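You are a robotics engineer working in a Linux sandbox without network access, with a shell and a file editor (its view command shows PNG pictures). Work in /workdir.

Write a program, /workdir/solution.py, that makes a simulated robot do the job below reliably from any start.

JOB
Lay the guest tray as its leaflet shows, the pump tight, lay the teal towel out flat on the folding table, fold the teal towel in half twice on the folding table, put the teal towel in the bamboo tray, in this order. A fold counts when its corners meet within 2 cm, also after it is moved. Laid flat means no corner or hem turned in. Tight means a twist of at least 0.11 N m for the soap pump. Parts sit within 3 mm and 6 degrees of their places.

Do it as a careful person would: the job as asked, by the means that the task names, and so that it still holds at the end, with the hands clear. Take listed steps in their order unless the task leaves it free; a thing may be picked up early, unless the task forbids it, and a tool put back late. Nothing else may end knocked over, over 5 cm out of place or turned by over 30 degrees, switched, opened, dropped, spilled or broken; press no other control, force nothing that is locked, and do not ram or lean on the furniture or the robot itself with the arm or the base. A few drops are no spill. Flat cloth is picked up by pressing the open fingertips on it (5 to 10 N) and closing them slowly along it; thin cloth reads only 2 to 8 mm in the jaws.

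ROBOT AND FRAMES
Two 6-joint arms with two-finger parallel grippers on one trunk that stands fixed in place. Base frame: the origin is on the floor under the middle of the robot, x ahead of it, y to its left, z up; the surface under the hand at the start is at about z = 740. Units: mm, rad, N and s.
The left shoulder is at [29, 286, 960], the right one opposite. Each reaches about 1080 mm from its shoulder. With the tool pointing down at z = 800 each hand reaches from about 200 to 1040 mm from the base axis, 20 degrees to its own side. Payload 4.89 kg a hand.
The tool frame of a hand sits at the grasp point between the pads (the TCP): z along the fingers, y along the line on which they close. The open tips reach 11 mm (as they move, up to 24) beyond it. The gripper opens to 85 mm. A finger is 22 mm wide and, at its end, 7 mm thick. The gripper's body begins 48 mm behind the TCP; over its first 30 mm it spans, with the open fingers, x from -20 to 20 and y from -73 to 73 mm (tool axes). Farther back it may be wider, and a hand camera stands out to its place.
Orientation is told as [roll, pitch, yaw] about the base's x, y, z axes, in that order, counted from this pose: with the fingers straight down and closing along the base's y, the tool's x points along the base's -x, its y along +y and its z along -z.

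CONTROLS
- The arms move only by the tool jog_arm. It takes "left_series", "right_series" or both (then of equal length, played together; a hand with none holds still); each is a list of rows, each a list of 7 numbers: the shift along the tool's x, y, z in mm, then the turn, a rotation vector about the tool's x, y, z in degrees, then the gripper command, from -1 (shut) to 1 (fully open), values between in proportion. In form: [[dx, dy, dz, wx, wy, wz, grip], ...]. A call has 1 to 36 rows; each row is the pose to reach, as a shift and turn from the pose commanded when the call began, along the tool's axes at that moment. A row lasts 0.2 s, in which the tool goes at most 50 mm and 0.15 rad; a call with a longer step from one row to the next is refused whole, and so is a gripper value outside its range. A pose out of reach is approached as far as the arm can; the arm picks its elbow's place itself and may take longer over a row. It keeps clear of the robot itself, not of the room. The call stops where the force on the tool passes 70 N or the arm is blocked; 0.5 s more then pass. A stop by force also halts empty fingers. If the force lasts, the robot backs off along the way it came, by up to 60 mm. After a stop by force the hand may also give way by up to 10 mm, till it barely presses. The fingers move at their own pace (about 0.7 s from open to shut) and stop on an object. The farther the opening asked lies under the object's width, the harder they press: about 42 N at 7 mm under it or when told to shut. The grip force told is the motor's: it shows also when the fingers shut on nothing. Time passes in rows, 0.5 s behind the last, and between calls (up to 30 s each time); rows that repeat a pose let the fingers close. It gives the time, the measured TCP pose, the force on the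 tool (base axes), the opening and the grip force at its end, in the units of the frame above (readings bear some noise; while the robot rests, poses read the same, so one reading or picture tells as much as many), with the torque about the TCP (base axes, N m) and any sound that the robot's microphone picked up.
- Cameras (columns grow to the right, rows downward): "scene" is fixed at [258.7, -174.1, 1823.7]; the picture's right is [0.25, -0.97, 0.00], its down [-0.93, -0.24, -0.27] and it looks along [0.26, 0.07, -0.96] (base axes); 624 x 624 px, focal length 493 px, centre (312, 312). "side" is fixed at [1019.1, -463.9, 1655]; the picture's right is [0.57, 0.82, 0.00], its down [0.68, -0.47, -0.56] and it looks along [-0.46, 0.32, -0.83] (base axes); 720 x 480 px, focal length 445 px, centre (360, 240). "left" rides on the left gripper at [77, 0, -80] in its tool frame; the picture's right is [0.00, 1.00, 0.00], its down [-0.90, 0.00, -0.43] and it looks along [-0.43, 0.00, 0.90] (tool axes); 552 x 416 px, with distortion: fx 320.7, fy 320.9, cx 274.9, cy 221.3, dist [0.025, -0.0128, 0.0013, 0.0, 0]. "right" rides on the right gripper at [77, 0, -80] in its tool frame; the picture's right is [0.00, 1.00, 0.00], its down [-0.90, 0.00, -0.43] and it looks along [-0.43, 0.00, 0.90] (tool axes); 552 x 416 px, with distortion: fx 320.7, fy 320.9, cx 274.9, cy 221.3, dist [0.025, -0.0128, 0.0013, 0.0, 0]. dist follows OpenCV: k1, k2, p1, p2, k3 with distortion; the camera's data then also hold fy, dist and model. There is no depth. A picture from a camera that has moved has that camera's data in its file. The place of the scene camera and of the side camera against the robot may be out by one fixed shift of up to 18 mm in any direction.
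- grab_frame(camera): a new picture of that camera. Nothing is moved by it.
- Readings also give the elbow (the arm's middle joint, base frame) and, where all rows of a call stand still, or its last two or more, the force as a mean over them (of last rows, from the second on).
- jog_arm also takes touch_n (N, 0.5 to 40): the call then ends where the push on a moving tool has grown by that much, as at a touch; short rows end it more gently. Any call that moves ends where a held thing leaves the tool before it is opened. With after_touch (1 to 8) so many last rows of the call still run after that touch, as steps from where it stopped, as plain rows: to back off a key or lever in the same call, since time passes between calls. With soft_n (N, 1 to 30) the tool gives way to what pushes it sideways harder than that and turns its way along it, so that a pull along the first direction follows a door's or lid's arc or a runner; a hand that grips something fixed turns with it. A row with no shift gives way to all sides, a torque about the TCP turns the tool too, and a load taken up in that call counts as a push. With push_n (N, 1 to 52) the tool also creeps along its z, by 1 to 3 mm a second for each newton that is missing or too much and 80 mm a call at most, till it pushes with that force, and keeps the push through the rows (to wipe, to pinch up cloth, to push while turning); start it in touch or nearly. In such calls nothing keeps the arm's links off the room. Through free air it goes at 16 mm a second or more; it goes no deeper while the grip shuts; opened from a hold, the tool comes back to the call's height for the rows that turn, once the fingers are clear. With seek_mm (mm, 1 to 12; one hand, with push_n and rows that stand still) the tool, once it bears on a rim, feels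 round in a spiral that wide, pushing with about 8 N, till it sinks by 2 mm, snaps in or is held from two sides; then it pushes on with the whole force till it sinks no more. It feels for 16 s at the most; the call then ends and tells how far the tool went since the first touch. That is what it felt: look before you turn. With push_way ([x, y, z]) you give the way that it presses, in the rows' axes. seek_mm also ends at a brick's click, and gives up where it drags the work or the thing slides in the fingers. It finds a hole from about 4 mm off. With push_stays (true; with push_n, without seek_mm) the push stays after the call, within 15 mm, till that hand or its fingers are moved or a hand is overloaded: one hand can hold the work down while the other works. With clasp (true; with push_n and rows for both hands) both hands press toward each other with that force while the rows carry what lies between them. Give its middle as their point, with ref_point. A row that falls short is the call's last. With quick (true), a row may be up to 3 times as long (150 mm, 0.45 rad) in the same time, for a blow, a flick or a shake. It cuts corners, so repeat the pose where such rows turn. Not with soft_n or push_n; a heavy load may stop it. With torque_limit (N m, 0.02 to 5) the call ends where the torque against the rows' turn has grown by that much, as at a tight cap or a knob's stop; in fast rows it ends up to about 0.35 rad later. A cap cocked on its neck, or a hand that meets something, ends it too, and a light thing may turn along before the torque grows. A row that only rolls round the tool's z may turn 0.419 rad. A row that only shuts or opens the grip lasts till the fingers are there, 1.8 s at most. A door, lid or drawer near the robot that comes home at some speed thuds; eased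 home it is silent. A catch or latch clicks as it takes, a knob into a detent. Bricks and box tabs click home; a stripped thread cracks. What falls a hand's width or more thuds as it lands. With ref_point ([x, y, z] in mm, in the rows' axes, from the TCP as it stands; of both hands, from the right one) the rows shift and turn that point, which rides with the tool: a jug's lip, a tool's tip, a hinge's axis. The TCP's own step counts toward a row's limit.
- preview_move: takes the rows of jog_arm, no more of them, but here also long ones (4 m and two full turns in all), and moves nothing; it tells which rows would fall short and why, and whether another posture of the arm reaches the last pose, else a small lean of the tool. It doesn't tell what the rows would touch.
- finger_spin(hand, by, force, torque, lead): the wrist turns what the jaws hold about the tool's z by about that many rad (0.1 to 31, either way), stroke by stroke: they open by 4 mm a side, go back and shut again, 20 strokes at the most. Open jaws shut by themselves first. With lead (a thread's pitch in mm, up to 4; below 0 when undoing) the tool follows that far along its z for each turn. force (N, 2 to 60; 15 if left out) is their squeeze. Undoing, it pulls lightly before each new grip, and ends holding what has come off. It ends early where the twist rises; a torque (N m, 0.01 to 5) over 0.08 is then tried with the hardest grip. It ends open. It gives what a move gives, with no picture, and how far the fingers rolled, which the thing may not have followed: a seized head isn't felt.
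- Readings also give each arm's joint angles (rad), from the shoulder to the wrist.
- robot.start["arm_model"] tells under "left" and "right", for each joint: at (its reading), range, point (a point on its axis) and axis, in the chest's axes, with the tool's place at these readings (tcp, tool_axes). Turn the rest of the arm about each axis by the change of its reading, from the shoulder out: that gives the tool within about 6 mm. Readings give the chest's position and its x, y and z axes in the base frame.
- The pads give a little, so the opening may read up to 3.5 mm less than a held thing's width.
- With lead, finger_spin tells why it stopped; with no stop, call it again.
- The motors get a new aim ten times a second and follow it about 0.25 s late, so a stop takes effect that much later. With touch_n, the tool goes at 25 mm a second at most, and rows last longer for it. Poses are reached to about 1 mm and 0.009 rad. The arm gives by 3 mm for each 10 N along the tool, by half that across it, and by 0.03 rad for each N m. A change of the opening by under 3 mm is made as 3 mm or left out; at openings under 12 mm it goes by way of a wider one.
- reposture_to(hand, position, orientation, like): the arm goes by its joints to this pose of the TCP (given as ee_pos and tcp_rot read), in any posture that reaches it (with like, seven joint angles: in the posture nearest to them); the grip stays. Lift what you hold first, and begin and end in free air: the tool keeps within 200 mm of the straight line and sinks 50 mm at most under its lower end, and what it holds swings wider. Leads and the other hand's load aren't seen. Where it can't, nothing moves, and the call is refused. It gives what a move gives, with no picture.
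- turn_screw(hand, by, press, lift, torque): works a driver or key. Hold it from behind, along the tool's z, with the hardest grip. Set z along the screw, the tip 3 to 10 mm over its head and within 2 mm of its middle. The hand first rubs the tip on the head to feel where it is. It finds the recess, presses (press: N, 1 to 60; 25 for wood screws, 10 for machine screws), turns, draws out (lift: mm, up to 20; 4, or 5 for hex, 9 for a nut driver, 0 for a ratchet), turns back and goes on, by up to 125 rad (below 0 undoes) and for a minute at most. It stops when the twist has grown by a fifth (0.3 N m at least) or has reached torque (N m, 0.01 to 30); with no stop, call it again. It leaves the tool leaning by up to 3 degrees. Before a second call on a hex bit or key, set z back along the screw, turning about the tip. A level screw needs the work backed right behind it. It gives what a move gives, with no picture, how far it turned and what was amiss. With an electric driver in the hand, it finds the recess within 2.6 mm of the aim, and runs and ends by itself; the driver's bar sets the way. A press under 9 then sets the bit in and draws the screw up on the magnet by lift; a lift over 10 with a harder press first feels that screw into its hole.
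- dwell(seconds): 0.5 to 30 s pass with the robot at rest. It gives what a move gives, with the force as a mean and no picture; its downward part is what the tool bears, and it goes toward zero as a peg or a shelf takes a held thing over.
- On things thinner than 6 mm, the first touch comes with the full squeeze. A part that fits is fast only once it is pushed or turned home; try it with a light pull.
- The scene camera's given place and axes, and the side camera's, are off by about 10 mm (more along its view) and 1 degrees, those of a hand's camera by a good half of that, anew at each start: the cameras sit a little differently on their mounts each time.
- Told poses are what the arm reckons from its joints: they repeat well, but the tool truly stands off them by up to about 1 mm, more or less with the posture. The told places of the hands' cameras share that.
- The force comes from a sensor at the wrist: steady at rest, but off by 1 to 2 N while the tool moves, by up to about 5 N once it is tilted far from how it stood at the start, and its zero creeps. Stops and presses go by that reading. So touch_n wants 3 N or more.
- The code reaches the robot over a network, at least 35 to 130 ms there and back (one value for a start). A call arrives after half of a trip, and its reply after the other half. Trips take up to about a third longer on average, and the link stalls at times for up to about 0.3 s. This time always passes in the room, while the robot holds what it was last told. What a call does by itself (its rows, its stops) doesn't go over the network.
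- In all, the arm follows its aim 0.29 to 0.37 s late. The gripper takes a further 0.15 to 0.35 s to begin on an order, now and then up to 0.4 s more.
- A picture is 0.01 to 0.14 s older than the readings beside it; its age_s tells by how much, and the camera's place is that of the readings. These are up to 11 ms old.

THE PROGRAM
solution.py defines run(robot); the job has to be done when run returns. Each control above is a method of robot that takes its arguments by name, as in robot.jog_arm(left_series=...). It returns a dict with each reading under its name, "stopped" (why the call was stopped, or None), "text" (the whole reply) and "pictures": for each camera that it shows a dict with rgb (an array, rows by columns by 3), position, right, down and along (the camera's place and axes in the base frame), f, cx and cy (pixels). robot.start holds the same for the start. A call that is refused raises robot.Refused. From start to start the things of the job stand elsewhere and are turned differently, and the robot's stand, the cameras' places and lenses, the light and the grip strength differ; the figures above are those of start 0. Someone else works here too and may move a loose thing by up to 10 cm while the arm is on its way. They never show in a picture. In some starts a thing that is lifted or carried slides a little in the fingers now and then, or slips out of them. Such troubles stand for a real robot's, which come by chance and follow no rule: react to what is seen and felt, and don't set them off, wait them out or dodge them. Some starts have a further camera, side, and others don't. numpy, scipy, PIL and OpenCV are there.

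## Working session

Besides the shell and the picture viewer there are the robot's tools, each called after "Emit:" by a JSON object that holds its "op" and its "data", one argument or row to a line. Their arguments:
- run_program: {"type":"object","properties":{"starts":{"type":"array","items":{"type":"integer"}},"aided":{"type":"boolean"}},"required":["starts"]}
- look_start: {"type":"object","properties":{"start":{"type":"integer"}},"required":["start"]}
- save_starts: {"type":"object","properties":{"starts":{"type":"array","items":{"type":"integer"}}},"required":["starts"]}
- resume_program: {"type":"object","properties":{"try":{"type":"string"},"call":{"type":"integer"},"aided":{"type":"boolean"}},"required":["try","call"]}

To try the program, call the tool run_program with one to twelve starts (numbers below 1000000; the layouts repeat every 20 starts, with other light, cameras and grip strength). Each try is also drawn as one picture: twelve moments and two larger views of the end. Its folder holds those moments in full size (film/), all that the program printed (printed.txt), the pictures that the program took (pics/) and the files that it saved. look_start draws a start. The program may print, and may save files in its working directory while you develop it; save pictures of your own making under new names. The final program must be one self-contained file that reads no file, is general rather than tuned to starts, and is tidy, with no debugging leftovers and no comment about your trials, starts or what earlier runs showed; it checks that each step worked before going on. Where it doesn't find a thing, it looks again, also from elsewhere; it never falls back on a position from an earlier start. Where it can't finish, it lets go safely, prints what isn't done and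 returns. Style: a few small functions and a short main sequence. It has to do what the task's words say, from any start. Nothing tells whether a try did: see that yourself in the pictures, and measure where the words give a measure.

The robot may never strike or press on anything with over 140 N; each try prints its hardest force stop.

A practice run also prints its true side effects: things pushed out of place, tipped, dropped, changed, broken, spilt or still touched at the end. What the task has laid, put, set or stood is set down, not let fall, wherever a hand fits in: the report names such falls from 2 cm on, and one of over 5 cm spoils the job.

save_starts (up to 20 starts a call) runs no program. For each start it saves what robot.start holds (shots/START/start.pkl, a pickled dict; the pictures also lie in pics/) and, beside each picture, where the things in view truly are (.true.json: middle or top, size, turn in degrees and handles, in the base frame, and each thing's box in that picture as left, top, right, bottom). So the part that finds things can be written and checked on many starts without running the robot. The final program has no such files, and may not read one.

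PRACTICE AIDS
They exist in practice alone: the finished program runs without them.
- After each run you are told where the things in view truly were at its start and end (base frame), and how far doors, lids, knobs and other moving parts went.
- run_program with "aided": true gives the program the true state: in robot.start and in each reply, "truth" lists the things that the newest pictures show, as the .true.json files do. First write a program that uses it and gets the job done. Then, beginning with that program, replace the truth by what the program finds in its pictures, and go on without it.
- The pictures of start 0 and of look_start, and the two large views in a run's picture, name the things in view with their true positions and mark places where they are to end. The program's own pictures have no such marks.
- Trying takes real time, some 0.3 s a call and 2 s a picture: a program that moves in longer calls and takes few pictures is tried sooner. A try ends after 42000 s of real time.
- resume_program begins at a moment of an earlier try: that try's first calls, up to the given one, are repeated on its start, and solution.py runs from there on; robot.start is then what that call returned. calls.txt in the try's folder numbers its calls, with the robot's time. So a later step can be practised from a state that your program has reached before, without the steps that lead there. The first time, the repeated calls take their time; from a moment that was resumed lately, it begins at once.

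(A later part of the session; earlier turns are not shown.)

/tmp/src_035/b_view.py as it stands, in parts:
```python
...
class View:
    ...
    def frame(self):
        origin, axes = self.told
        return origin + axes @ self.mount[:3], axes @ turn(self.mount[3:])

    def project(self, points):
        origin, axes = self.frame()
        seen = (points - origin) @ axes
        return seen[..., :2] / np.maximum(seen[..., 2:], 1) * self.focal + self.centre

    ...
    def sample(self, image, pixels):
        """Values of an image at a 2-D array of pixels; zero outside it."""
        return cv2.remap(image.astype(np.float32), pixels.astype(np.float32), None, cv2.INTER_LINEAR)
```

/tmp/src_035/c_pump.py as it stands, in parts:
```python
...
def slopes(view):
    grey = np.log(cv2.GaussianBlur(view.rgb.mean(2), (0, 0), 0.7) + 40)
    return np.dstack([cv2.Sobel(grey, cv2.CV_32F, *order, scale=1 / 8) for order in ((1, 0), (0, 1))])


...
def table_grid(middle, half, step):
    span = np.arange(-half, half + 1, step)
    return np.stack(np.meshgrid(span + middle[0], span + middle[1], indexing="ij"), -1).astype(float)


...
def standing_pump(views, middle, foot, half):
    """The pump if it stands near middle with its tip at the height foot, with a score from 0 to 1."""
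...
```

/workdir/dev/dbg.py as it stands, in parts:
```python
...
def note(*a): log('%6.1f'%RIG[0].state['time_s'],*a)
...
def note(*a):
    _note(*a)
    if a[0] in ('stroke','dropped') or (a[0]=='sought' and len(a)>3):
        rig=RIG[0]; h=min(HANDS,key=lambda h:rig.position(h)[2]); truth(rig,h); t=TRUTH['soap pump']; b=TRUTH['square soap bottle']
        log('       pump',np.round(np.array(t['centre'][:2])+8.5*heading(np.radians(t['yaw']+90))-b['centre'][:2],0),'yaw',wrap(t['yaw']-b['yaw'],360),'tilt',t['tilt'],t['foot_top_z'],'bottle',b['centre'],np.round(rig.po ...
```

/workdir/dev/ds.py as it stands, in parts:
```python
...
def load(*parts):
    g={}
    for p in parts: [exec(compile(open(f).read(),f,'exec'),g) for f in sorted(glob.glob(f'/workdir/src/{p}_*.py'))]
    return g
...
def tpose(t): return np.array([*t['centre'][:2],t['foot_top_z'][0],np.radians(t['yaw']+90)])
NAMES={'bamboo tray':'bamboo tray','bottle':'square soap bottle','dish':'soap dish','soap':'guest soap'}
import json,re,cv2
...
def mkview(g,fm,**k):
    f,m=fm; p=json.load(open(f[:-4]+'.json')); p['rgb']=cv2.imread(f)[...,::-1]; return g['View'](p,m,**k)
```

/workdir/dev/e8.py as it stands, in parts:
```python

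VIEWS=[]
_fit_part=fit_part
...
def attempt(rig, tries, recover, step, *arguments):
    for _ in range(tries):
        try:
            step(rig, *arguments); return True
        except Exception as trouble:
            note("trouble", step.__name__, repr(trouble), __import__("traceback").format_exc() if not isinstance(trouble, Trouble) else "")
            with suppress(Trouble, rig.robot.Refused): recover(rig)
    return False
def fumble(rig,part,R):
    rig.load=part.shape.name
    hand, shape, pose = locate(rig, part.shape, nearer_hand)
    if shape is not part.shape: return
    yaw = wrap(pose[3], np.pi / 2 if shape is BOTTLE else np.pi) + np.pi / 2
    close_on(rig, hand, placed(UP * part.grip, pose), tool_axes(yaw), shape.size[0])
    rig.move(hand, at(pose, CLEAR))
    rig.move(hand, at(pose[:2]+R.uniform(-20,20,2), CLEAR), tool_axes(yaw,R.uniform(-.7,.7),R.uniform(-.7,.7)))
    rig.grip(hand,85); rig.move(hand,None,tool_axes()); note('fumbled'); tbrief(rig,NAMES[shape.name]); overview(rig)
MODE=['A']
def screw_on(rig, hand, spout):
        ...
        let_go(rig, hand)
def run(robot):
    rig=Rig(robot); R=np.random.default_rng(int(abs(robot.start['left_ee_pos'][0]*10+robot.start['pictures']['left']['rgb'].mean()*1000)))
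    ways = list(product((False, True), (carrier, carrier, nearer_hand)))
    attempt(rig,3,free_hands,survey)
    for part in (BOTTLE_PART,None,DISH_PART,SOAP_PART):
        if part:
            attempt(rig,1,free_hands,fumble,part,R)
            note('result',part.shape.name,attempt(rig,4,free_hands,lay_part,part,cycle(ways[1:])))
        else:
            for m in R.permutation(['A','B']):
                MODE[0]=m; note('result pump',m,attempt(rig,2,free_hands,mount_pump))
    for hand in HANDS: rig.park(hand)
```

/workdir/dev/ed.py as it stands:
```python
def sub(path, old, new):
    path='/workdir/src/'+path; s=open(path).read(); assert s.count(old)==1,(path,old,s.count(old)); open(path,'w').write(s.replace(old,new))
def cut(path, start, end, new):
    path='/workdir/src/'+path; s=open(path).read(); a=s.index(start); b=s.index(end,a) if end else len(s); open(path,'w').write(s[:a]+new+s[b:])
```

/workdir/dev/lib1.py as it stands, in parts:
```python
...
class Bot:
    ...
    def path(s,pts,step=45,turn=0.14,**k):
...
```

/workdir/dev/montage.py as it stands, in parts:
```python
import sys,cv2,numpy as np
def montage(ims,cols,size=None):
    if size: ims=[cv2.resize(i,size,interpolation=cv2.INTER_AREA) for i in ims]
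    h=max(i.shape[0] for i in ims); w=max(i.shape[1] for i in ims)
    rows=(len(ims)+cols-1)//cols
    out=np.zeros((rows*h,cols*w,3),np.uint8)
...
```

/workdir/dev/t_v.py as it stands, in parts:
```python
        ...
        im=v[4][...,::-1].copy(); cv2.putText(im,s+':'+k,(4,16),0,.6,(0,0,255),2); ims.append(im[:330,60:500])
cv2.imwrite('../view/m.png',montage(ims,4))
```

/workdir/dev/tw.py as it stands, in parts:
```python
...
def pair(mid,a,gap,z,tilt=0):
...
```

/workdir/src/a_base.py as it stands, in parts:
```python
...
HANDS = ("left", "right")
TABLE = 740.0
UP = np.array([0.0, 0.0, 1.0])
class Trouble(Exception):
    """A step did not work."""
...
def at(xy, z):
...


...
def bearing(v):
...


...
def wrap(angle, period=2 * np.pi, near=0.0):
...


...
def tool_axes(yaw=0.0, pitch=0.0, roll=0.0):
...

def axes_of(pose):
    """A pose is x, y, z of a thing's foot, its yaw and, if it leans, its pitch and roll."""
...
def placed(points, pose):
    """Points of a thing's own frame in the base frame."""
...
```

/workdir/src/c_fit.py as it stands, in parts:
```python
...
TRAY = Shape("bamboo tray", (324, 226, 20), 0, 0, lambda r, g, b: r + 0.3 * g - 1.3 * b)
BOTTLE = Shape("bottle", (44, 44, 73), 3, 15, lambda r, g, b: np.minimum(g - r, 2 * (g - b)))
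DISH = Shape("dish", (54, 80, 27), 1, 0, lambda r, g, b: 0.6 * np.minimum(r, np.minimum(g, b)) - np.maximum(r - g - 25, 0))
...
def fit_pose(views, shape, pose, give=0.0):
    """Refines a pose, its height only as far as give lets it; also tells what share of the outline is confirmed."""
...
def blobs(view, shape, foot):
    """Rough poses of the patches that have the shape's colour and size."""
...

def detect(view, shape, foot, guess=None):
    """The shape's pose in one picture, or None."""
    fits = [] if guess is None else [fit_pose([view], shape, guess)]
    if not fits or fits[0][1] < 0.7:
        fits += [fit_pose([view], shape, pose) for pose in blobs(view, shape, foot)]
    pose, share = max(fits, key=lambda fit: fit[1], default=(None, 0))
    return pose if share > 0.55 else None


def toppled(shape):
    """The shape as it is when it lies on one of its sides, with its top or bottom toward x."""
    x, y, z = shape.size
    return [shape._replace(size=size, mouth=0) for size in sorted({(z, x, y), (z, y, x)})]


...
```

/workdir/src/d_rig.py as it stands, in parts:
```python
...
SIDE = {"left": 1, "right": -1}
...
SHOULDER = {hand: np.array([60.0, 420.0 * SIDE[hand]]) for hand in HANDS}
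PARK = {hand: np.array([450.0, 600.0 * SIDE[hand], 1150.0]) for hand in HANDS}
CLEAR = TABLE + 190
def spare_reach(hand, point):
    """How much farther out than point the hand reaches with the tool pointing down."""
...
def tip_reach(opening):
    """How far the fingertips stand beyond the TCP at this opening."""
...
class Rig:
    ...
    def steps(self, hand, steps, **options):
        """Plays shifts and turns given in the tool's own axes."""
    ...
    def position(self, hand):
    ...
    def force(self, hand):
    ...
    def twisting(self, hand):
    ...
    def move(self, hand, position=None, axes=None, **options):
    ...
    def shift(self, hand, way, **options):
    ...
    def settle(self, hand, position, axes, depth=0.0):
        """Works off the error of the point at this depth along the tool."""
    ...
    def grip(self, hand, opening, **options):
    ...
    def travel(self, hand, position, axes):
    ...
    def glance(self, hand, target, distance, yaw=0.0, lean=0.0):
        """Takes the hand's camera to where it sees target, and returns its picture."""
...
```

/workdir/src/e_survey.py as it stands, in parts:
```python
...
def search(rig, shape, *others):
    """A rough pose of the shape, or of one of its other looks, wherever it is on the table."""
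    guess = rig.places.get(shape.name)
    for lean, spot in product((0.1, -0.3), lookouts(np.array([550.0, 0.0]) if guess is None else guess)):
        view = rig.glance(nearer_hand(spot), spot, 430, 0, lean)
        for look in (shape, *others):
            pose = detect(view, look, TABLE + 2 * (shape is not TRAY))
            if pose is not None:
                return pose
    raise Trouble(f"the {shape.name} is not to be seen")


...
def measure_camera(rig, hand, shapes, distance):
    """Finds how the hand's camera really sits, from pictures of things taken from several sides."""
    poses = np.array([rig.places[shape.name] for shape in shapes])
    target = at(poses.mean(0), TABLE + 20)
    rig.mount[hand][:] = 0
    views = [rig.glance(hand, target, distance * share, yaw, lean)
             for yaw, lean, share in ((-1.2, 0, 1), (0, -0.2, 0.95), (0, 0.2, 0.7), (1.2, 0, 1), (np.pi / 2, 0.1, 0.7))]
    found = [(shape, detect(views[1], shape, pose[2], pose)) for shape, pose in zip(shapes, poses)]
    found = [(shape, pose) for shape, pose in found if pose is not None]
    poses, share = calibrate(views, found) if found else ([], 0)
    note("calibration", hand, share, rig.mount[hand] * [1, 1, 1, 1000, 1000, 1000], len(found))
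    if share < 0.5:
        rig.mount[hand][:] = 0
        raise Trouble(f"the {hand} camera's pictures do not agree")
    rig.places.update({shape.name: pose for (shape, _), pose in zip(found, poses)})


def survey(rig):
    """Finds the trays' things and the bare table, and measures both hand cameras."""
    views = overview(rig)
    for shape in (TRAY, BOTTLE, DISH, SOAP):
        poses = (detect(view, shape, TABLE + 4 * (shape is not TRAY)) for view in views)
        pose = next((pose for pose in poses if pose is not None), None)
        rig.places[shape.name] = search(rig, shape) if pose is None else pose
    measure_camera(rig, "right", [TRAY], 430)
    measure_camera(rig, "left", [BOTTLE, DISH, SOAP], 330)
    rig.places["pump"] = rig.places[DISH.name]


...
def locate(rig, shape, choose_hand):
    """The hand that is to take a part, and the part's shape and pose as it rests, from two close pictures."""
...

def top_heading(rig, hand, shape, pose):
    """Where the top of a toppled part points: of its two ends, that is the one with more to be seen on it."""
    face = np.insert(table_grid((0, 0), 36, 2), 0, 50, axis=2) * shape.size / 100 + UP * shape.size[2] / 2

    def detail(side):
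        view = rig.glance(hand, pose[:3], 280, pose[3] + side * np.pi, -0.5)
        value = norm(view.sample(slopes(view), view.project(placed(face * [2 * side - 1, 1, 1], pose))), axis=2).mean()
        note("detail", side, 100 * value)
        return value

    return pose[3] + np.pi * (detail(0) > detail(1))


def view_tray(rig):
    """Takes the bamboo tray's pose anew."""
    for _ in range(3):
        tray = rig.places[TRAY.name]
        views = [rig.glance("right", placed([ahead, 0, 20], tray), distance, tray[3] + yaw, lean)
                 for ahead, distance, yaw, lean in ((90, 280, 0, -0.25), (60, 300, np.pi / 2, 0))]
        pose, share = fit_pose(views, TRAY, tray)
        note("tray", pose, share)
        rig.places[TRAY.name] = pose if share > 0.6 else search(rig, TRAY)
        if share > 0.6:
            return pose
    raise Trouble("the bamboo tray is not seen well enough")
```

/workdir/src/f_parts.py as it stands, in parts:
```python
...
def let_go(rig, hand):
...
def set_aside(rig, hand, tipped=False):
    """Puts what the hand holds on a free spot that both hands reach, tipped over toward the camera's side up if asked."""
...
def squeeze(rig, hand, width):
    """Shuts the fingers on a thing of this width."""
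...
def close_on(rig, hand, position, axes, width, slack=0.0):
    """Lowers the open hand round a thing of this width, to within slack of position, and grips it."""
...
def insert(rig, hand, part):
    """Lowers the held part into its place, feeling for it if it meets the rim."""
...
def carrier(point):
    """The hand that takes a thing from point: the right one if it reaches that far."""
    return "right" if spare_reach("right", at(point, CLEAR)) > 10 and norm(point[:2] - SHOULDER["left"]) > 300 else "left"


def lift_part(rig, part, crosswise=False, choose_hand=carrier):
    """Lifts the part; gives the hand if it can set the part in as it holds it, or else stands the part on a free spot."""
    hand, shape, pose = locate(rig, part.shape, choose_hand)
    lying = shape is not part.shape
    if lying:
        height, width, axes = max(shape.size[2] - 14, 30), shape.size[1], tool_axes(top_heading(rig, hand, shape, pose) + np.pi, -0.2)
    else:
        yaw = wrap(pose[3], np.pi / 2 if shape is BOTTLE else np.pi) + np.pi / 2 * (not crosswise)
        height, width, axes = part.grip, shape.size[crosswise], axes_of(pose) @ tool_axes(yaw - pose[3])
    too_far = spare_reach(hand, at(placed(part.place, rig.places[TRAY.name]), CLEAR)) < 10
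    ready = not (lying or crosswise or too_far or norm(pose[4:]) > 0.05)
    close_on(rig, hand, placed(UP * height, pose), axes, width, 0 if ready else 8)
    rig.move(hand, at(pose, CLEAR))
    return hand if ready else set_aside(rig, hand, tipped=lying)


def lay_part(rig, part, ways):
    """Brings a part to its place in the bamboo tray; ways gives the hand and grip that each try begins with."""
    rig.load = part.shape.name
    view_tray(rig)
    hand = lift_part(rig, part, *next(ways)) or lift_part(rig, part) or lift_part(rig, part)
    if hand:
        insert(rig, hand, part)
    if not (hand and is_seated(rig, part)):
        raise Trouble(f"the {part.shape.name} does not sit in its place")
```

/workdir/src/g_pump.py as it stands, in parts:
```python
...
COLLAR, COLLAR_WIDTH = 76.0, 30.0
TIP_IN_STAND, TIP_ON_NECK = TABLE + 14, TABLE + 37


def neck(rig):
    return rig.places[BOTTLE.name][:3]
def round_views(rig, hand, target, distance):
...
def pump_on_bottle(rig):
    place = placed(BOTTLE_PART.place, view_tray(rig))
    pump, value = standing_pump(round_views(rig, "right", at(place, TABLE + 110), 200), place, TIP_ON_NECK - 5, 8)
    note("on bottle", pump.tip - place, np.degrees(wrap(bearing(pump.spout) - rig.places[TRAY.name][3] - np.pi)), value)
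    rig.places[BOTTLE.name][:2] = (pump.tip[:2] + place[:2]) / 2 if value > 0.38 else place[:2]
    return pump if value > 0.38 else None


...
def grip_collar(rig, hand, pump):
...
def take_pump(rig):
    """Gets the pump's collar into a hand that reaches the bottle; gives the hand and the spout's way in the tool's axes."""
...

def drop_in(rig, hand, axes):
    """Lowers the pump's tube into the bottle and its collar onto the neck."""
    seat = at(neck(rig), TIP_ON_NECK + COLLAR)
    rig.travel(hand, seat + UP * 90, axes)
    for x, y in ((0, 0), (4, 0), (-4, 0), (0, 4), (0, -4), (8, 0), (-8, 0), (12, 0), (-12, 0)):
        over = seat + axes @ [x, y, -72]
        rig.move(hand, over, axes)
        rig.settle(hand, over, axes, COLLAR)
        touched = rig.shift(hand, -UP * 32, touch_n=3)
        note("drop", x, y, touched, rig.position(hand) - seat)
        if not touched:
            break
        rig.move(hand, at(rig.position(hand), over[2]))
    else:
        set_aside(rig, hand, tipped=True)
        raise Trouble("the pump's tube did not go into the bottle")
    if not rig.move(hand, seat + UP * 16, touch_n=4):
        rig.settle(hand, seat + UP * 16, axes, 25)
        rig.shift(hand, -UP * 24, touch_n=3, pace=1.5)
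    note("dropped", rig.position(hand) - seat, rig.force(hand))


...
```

View /workdir/view/m.png

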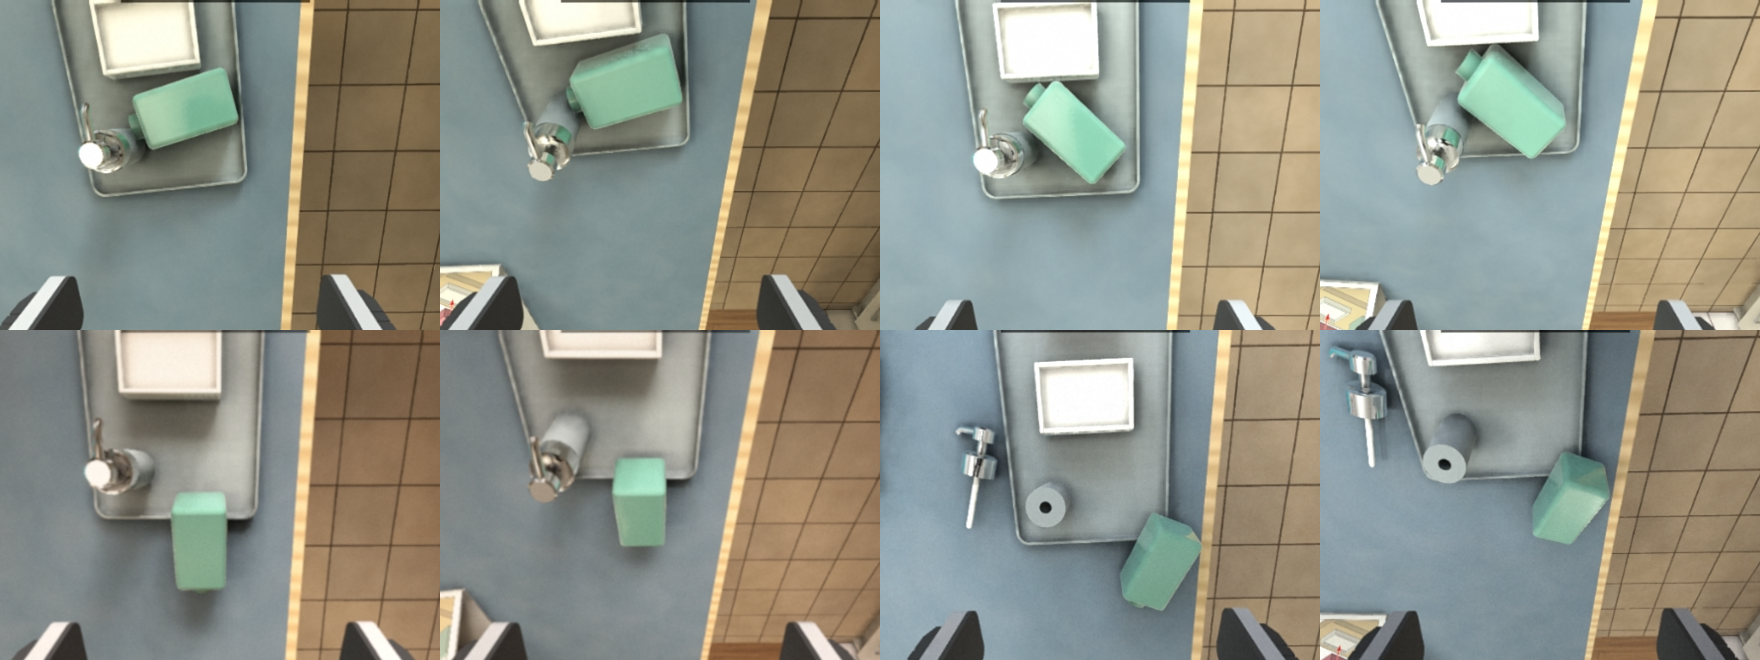

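```bash
cd /workdir/dev && cat > t_v2.py <<'E'
from ds import *
from montage import montage
g=load('a','b','c')
ims=[]
for s in (128,135,129,131,138):
    for V in pickle.load(open(f'../runs/036_start{s}/views.pkl','rb')):
        if V['name']!='soap': continue
        t=V['truth']['guest soap']
        for told,m,f,c,rgb,clear in V['views'][1:]:
            p=(np.array(t['centre'])-told[0])@told[1]; q=(p[:2]/p[2]*f+c).astype(int)
            im=cv2.getRectSubPix(rgb,(120,120),tuple(map(float,q)))[...,::-1]; im=cv2.resize(im,None,fx=2,fy=2,interpolation=cv2.INTER_CUBIC); cv2.putText(im,f"{s} {t['tilt']}",(4,16),0,.6,(0,0,255),2); ims.append(im)
cv2.imwrite('../view/m.png',montage(ims[:14],7))
E
python3 t_v2.py; cd ..; python3 - <<'E'
import sys; sys.path.insert(0,'dev')
from ds import *
g=load('a','b','c')
for k,h in((2,'left'),(3,'right'),(5,'left'),(6,'right')):
    v=mkview(g,(f'/workdir/runs/036_start132/pics/{k:03d}_{h}.png',np.zeros(6)))
    print(k,h,[(np.round(p,2),round(s,2)) for p,s in (g['fit_pose']([v],g['TRAY'],p) for p in g['blobs'](v,g['TRAY'],740))])
E
```

```text
2 left [(array([642.68, 643.97, 740.  ,   1.57]), np.float64(0.71))]
3 right [(array([ 598.16, -300.51,  740.  ,    0.42]), np.float64(1.0)), (array([ 598.16, -300.51,  740.  ,    0.42]), np.float64(1.0))]
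5 left []
6 right [(array([ 597.93, -300.87,  740.  ,    0.42]), np.float64(1.0)), (array([ 597.94, -300.87,  740.  ,    0.42]), np.float64(1.0))]
```

View /workdir/view/m.png

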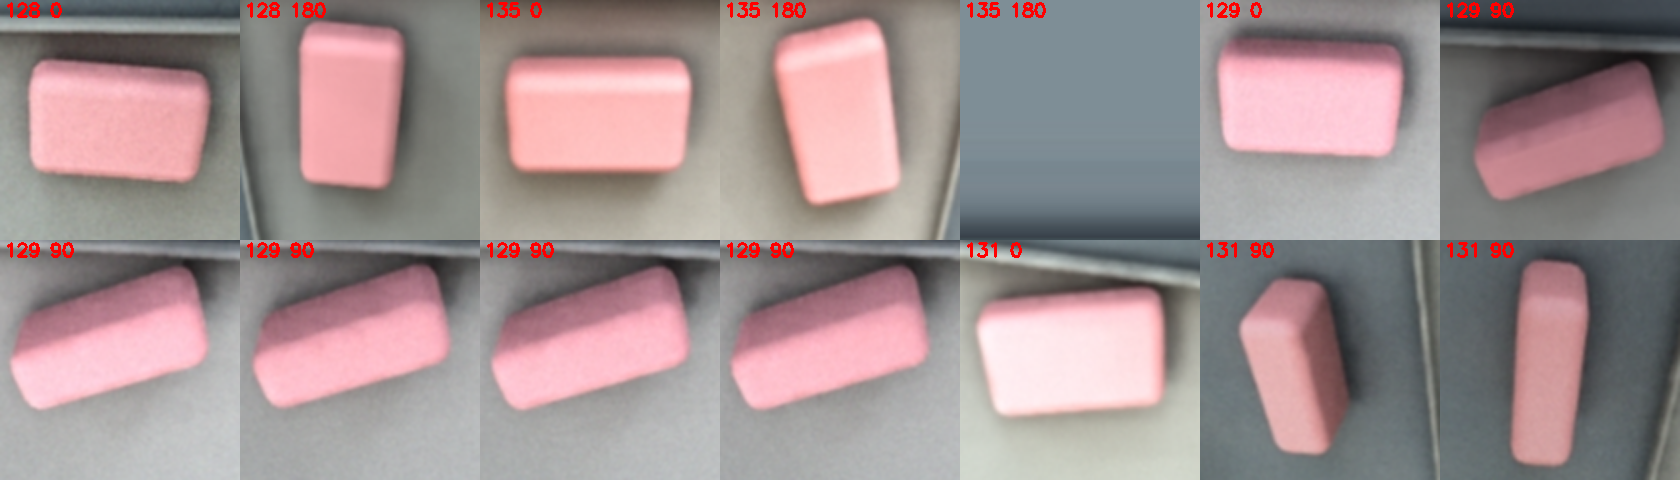

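```bash
cd /workdir && python3 - <<'E'
import json,glob,numpy as np
for k in (244,246,248):
    f=glob.glob(f'runs/036_start127/pics/{k}_*.json')[0]; p=json.load(open(f)); print(k,np.degrees(np.arctan2(p['right'][1],p['right'][0])),p['position'])
E
grep -A1 -B3 "sought B" runs/036_start1{23,29,31}/log.txt | cut -c1-160
cat > dev/t_tr.py <<'E'
from ds import *
import multiprocessing as mp,re
g=load('a','b','c')
def one(run):
    txt=open(run+'/printed.txt').read()
    out=[]
    for k,h in((2,'left'),(3,'right'),(5,'left'),(6,'right')):
        try: v=mkview(g,(f'{run}/pics/{k:03d}_{h}.png',np.zeros(6)))
        except Exception: return run,[]
        out+=[(k,*np.round(p[:2]).astype(int).tolist(),round(float(s),2)) for p,s in (g['fit_pose']([v],g['TRAY'],p) for p in g['blobs'](v,g['TRAY'],740)) if s>0.45]
    return run,out
if __name__=='__main__':
    for r,o in mp.Pool(6).map(one,sorted(glob.glob('/workdir/runs/03[3-6]_*'))):
        best={}
        for k,x,y,s in o:
            key=(k,y>0); best[key]=max(best.get(key,(0,)),(s,x,y))
        print(r[-12:],' '.join(f'{k}:{s}'+(f'@{x},{y}' if f else '') for (k,f),(s,x,y) in best.items()))
E
cd dev; python3 t_tr.py
```

```text
runs/036_start123/log.txt- 683.4 drop 0 0 False [0.12, -0.29, 40.6]
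runs/036_start123/log.txt- 688.2 dropped [0.32, -0.59, 1.8] [0.0, -0.3, 0.5]
runs/036_start123/log.txt-       pump [-0.0, 1.0] yaw -155.0 tilt 1 [777.0, 872.0] bottle [674.0, -506.0, 789.0] [-0.2, -0.8]
runs/036_start123/log.txt: 691.4 sought B 0.1 0
runs/036_start123/log.txt-       pump [0.0, -0.0] yaw -153.0 tilt 0 [777.0, 872.0] bottle [673.0, -505.0, 789.0] [1.4, -1.4]
--
runs/036_start129/log.txt- 471.5 drop 0 0 False [-0.32, 0.49, 40.7]
runs/036_start129/log.txt- 481.0 dropped [-0.42, -0.31, -1.9] [0.7, 0.5, 0.2]
runs/036_start129/log.txt-       pump [-1.0, -0.0] yaw -159.0 tilt 1 [777.0, 872.0] bottle [587.0, -252.0, 789.0] [-0.5, -0.9]
runs/036_start129/log.txt: 484.3 sought B -3.7 0
runs/036_start129/log.txt-       pump [0.0, 0.0] yaw -155.0 tilt 1 [777.0, 872.0] bottle [584.0, -253.0, 789.0] [2.6, -0.3]
--
runs/036_start131/log.txt- 619.1 drop 0 0 False [0.24, -0.2, 39.9]
runs/036_start131/log.txt- 624.0 dropped [0.34, -0.1, 1.3] [0.5, -0.4, 0.6]
runs/036_start131/log.txt-       pump [-0.0, -0.0] yaw 105.0 tilt 0 [777.0, 871.0] bottle [583.0, -320.0, 789.0] [-0.6, -1.2]
runs/036_start131/log.txt: 627.4 sought B 0.6 0
runs/036_start131/log.txt-       pump [-1.0, -1.0] yaw 105.0 tilt 1 [777.0, 872.0] bottle [581.0, -320.0, 790.0] [0.9, -1.0]
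s/033_start0 3:1.0 6:1.0
s/033_start1 3:1.0 6:1.0
/033_start10 
/033_start11 3:1.0
/033_start12 
/033_start14 3:1.0 6:1.0
/033_start15 3:1.0 6:0.64
s/033_start2 3:1.0 6:0.56
s/033_start3 3:1.0 6:1.0
s/033_start6 3:1.0
s/033_start7 3:1.0 6:1.0
s/033_start9 2:0.53@455,376 3:0.99
s/034_start1 3:1.0 6:1.0
/034_start11 
/034_start12 
/034_start13 3:1.0 6:1.0
/034_start16 3:1.0
/034_start17 
/034_start19 3:1.0
s/034_start3 3:1.0 6:1.0
s/034_start5 3:1.0
s/034_start6 3:1.0
s/034_start7 3:1.0 6:1.0
s/034_start8 3:1.0
/035_start60 3:1.0 6:0.61
/035_start61 3:1.0 6:1.0
/035_start62 3:1.0
/035_start63 3:1.0 6:1.0
/035_start65 3:1.0 5:0.7
/035_start66 3:1.0
/035_start67 3:1.0 6:1.0
/035_start68 3:1.0
/035_start69 3:0.99
/035_start70 3:1.0 6:1.0
/035_start73 3:1.0 6:1.0
/035_start77 2:0.59@413,310 3:1.0
036_start120 
036_start122 3:1.0
036_start123 
036_start126 2:0.49@530,652 3:1.0
036_start127 3:1.0 6:1.0
036_start128 3:1.0
036_start129 
036_start131 3:1.0 5:0.78
036_start132 2:0.71@643,644 3:1.0 6:1.0
036_start135 3:1.0 6:0.63
036_start136 3:1.0
036_start138 Traceback (most recent call last):
  File "<stdin>", line 3, in <module>
IndexError: list index out of range
```

```bash
cd /workdir && ls runs/036_start127/pics | grep json | sed -n '120,135p' | tr '\n' ' '; ls runs/036_start120/pics | head -12 | tr '\n' ' '; python3 - <<'E'
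import json,glob,numpy as np,re
for s,t0 in ((127,453),(129,480.9),(131,623.9),(126,0)):
    calls=[l.split() for l in open(f'runs/036_start{s}/calls.txt')]
    for c in calls:
        if c[3]=='grab_frame' and t0<=float(c[1])<t0+8:
            for f in glob.glob(f'runs/036_start{s}/pics/{int(c[0]):03d}_*.json'):
                p=json.load(open(f)); print(s,c[:2],f[-14:],round(np.degrees(np.arctan2(p['right'][1],p['right'][0])),1),p['position'])
E
```

```text
453_scene.json 455_right.json 457_right.json 458_scene.json 459_scene.json 477_right.json 479_right.json 482_right.json 484_right.json 000_left.json 000_left.png 000_right.json 000_right.png 000_scene.json 000_scene.png 000_side.json 000_side.png 002_left.json 002_left.png 003_right.json 003_right.png 127 ['246', '456.5'] 246_right.json -172.6 [705.3, -260.7, 935.4]
129 ['245', '481.0'] /245_left.json 29.6 [386.9, 8.3, 987.0]
126 ['2', '2.3'] /002_left.json 89.9 [563.5, 265.0, 1370.5]
126 ['3', '2.5'] 003_right.json 89.8 [562.7, -265.1, 1371.6]
126 ['5', '4.8'] /005_left.json 90.0 [525.8, 265.6, 1343.1]
126 ['6', '4.9'] 006_right.json 90.2 [525.3, -265.0, 1342.8]
```

```bash
cd /workdir/dev && cat > /tmp/p4.py <<'E'
from ed import *
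sub('d_rig.py','np.array([450.0, 600.0 * SIDE[hand], 1150.0])','np.array([600.0, 550.0 * SIDE[hand], 1250.0])')
sub('f_parts.py',''' and norm(point[:2] - SHOULDER["left"]) > 300 else''',''' else''')
cut('c_fit.py','def detect(','def toppled(','''def detect(views, shape, foot, guess=None):
    """The shape's pose in the picture that shows it best, or None."""
    fits = [fit_pose([view], shape, guess) for view in views if guess is not None]
    if not fits or fits[0][1] < 0.7:
        fits += [fit_pose([view], shape, pose) for view in views for pose in blobs(view, shape, foot)]
    pose, share = max(fits, key=lambda fit: fit[1], default=(None, 0))
    return pose if share > (0.8 if shape is TRAY else 0.55) else None


''')
sub('e_survey.py','detect(view, look,','detect([view], look,')
sub('e_survey.py','detect(views[1], shape','detect(views[1:2], shape')
sub('e_survey.py','''        poses = (detect(view, shape, TABLE + 4 * (shape is not TRAY)) for view in views)
        pose = next((pose for pose in poses if pose is not None), None)
''','''        pose = detect(views, shape, TABLE + 4 * (shape is not TRAY))
''')
sub('e_survey.py','''    if share < 0.5:
        rig.mount''','''    if share < 0.55 or norm(rig.mount[hand][3:]) > 0.08:
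        rig.mount''')
cut('e_survey.py','def top_heading(','def view_tray(','''def top_is_ahead(rig, hand, shape, pose):
    """Whether a toppled part's top is toward its x: of its two ends, the top has more to be seen on it."""
    face = np.insert(table_grid((0, 0), 36, 2), 0, 50, axis=2) * shape.size / 100 + UP * shape.size[2] / 2

    def detail(end):
        view = rig.glance(hand, pose[:3], 280, pose[3] + np.pi * (end > 0), -0.5)
        value = norm(view.sample(slopes(view), view.project(placed(face * [end, 1, 1], pose))), axis=2).mean()
        note("detail", end, 100 * value)
        return value

    return detail(1) > detail(-1)


''')
cut('f_parts.py','def lift_part(','def lay_part(','''def upright_grip(part, pose, crosswise):
    """Height, width and tool axes of a grip, in the part's frame."""
    yaw = wrap(pose[3], np.pi / 2 if part.shape is BOTTLE else np.pi) - pose[3]
    return part.grip, part.shape.size[crosswise], tool_axes(yaw if crosswise else yaw + np.pi / 2)


def toppled_grip(shape, top_ahead, reverse):
    """Likewise for a toppled part, with the camera on the side of its top, or else on the other."""
    return max(shape.size[2] - 14, 30), shape.size[1], tool_axes(np.pi * (top_ahead != reverse), 0 if reverse else -0.2)


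def lift_part(rig, part, other_way=False, choose_hand=carrier):
    """Lifts the part; gives the hand if it can set the part in as it holds it, or else moves the part to a free spot."""
    hand, shape, pose = locate(rig, part.shape, choose_hand)
    lying = shape is not part.shape
    height, width, axes = (toppled_grip(shape, top_is_ahead(rig, hand, shape, pose), other_way) if lying
                           else upright_grip(part, pose, other_way))
    too_far = spare_reach(hand, at(placed(part.place, rig.places[TRAY.name]), CLEAR)) < 10
    ready = not (lying or other_way or too_far or norm(pose[4:]) > 0.05)
    slack = 0 if ready else max(shape.size[2] - height + tip_reach(width) - 14, 0)
    close_on(rig, hand, placed(UP * height, pose), axes_of([*pose[:4], *pose[4:].clip(-0.3, 0.3)]) @ axes, width, slack)
    rig.move(hand, at(pose, CLEAR))
    return hand if ready else set_aside(rig, hand, tipped=lying and not other_way)


''')
sub('z_main.py','''list(product((False, True), (carrier, carrier, nearer_hand)))''','''[(other_way, choose_hand) for choose_hand in (carrier, nearer_hand) for other_way in (False, False, True)]''')

sub('g_pump.py','''TIP_IN_STAND, TIP_ON_NECK = TABLE + 14, TABLE + 37
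''','''TIP_IN_STAND, TIP_ON_NECK = TABLE + 14, TABLE + 37
THREAD = 4 * np.pi - 0.1
ROLL = np.array([0, 0, 0, 0, 0, 1.0])
''')
sub('g_pump.py','''    pump, value = standing_pump(round_views(rig, "right", at(place, TABLE + 110), 200), place, TIP_ON_NECK - 5, 8)
''','''    views = round_views(rig, "right", at(place, TABLE + 110), 200)
    pump, value = max((standing_pump(views, place, TIP_ON_NECK + lift, 8) for lift in (-5, 2)), key=lambda pair: pair[1])
''')
cut('g_pump.py','def drop_in(',None,'''def drop_in(rig, hand, spout):
    """Lowers the pump's tube into the bottle; gives the hand and the tool's axes with which to set the pump on the neck."""
    axes = tool_axes(np.clip(wrap(rig.places[TRAY.name][3] + THREAD + bearing(spout)), -1.0, 1.2))
    seat = at(neck(rig), TIP_ON_NECK + COLLAR)
    rig.travel(hand, seat + UP * 90, axes)
    for x, y in ((0, 0), (4, 0), (-4, 0), (0, 4), (0, -4), (8, 0), (-8, 0), (12, 0), (-12, 0)):
        over = seat + axes @ [x, y, -72]
        rig.move(hand, over, axes)
        rig.settle(hand, over, axes, COLLAR)
        touched = rig.shift(hand, -UP * 32, touch_n=3)
        note("drop", x, y, touched, rig.position(hand) - seat)
        if not touched:
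            return hand, axes
        rig.move(hand, at(rig.position(hand), over[2]))
    set_aside(rig, hand, tipped=True)
    raise Trouble("the pump's tube did not go into the bottle")


def twist(rig, hand, angle):
    """Turns the held collar clockwise by angle; tells whether it became tight on the way."""
    goal, rest = rig.yaw(hand) - angle, rig.twisting(hand)
    turns = np.linspace(0, np.degrees(angle), int(abs(angle) / 0.12) + 2)[1:]
    if rig.steps(hand, np.outer(turns, ROLL), push_n=4, torque_limit=0.13):
        note("torque", np.degrees(rig.yaw(hand) - goal), rig.twisting(hand), rig.state["stopped"][:100])
        for _ in range(int((rig.yaw(hand) - goal) / 0.05)):
            rig.steps(hand, [3 * ROLL] * 3)
            note("twist", np.degrees(rig.yaw(hand) - goal), rig.twisting(hand), rest)
            if rig.twisting(hand) - rest > 0.17:
                return True
    return False


def turn_collar(rig, hand, angle):
    """Turns the held collar clockwise by angle, half a turn to a grip; gives the turn at which it was tight, or 0."""
    place, way, turned = at(neck(rig), TIP_ON_NECK + COLLAR + 1), np.sign(angle), 0
    for _ in range(9):
        yaw = rig.yaw(hand)
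        tight = twist(rig, hand, way * min(way * (angle - turned), way * yaw + 1.6))
        turned += yaw - rig.yaw(hand)
        note("stroke", np.degrees(turned), rig.position(hand) - place, rig.twisting(hand), tight)
        if tight or way * (angle - turned) < 0.03:
            break
        axes = tool_axes(wrap(rig.yaw(hand), np.pi, way * 0.7))
        rig.grip(hand, 85)
        rig.move(hand, place, axes)
        rig.settle(hand, place, axes)
        squeeze(rig, hand, COLLAR_WIDTH)
    return turned if tight else 0


def screw_on(rig, hand, axes):
    """Sets the pump on the neck and screws it down; tells whether it became tight at the end of the thread."""
    rig.places["pump"], over = neck(rig), at(neck(rig), TIP_ON_NECK + COLLAR + 16)
    if not rig.move(hand, over, axes, touch_n=4):
        rig.settle(hand, over, axes, 25)
        rig.shift(hand, -UP * 24, touch_n=3, pace=1.5)
    note("dropped", rig.position(hand) - over + 16 * UP, rig.force(hand))
    try:
        return turn_collar(rig, hand, THREAD + 2.5 * np.pi) > THREAD - np.pi / 2
    finally:
        let_go(rig, hand)


def spout_error(rig, pump):
    """How far anticlockwise the spout stands from pointing toward the tray's large compartment."""
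    return wrap(bearing(-pump.spout) - rig.places[TRAY.name][3])


def unscrew(rig, pump):
    """Undoes the pump and lifts it off the neck; gives the hand and the tool's axes with which to set it on again."""
    grip_collar(rig, "right", pump)
    rig.steps("right", np.outer([6, 12, 18, 24], -ROLL))
    turn_collar(rig, "right", -THREAD - wrap(-spout_error(rig, pump), near=np.pi - 0.2))
    rig.steps("right", np.outer(range(1, 9), [0, 0, -1, 0, 0, -5]))
    axes = tool_axes(rig.places[TRAY.name][3] + THREAD)
    rig.move("right", None, axes)
    return "right", axes


def mount_pump(rig):
    """Screws the pump tight on the bottle, and sets it on anew if its spout does not come to point as the leaflet shows."""
    rig.load = "pump"
    pump = pump_on_bottle(rig) if norm(rig.places["pump"][:2] - neck(rig)[:2]) < 100 else None
    for _ in range(4):
        pump = screw_on(rig, *(unscrew(rig, pump) if pump else drop_in(rig, *take_pump(rig)))) and pump_on_bottle(rig)
        if not pump:
            raise Trouble("the pump is not tight on the bottle")
        if abs(spout_error(rig, pump)) < 0.08:
            break
''')
E
PYTHONPATH=. python3 /tmp/p4.py
python3 - <<'E'
s=open('e8.py').read()
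a=s.index("MODE=['A']"); b=s.index('def run(')
s=s[:a]+s[b:]
s=s.replace("list(product((False, True), (carrier, carrier, nearer_hand)))","[(other_way, choose_hand) for choose_hand in (carrier, nearer_hand) for other_way in (False, False, True)]")
s=s.replace("attempt(rig,4,free_hands,lay_part","attempt(rig,5,free_hands,lay_part")
a=s.index("            for m in R.perm"); b=s.index("    for hand in HANDS: rig.park")
s=s[:a]+"            note('result pump',attempt(rig,2 if OK[-1] else 0,free_hands,mount_pump))\n"+s[b:]
s=s.replace("note('result',part.shape.name,attempt(rig,5,free_hands,lay_part,part,cycle(ways[1:])))","OK.append(attempt(rig,5,free_hands,lay_part,part,cycle(ways[1:]))); note('result',part.shape.name,OK[-1])")
s=s.replace("VIEWS=[]","VIEWS=[]; OK=[]")
s=s.replace("pose[:2]+R.uniform(-20,20,2)","pose[:2]+R.uniform(-20,20,2)-[0,20]")
s=s.replace("R.uniform(-.7,.7),R.uniform(-.7,.7)","*R.uniform(-1,1,2)*(1.0 if shape is DISH else .6)")
s=s.replace("locate(rig, part.shape, nearer_hand)","locate(rig, part.shape, carrier)")
open('e8.py','w').write(s)
E
./build.sh dev/e8.py; python3 lint.py; sed -n '/^def run/,$p' e8.py
```

```text
undefined {'record'}
unused {'put_down_towel', 'fold_and_stow', 'st', 'tpose', 'tshow'}
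missing global flatten record
missing global check_in_tray record
missing global fold_and_stow record
1558 lines; longest 257
def run(robot):
    rig=Rig(robot); R=np.random.default_rng(int(abs(robot.start['left_ee_pos'][0]*10+robot.start['pictures']['left']['rgb'].mean()*1000)))
    ways = [(other_way, choose_hand) for choose_hand in (carrier, nearer_hand) for other_way in (False, False, True)]
    attempt(rig,3,free_hands,survey)
    for part in (BOTTLE_PART,None,DISH_PART,SOAP_PART):
        if part:
            attempt(rig,1,free_hands,fumble,part,R)
            OK.append(attempt(rig,5,free_hands,lay_part,part,cycle(ways[1:]))); note('result',part.shape.name,OK[-1])
        else:
            note('result pump',attempt(rig,2 if OK[-1] else 0,free_hands,mount_pump))
    for hand in HANDS: rig.park(hand)
```

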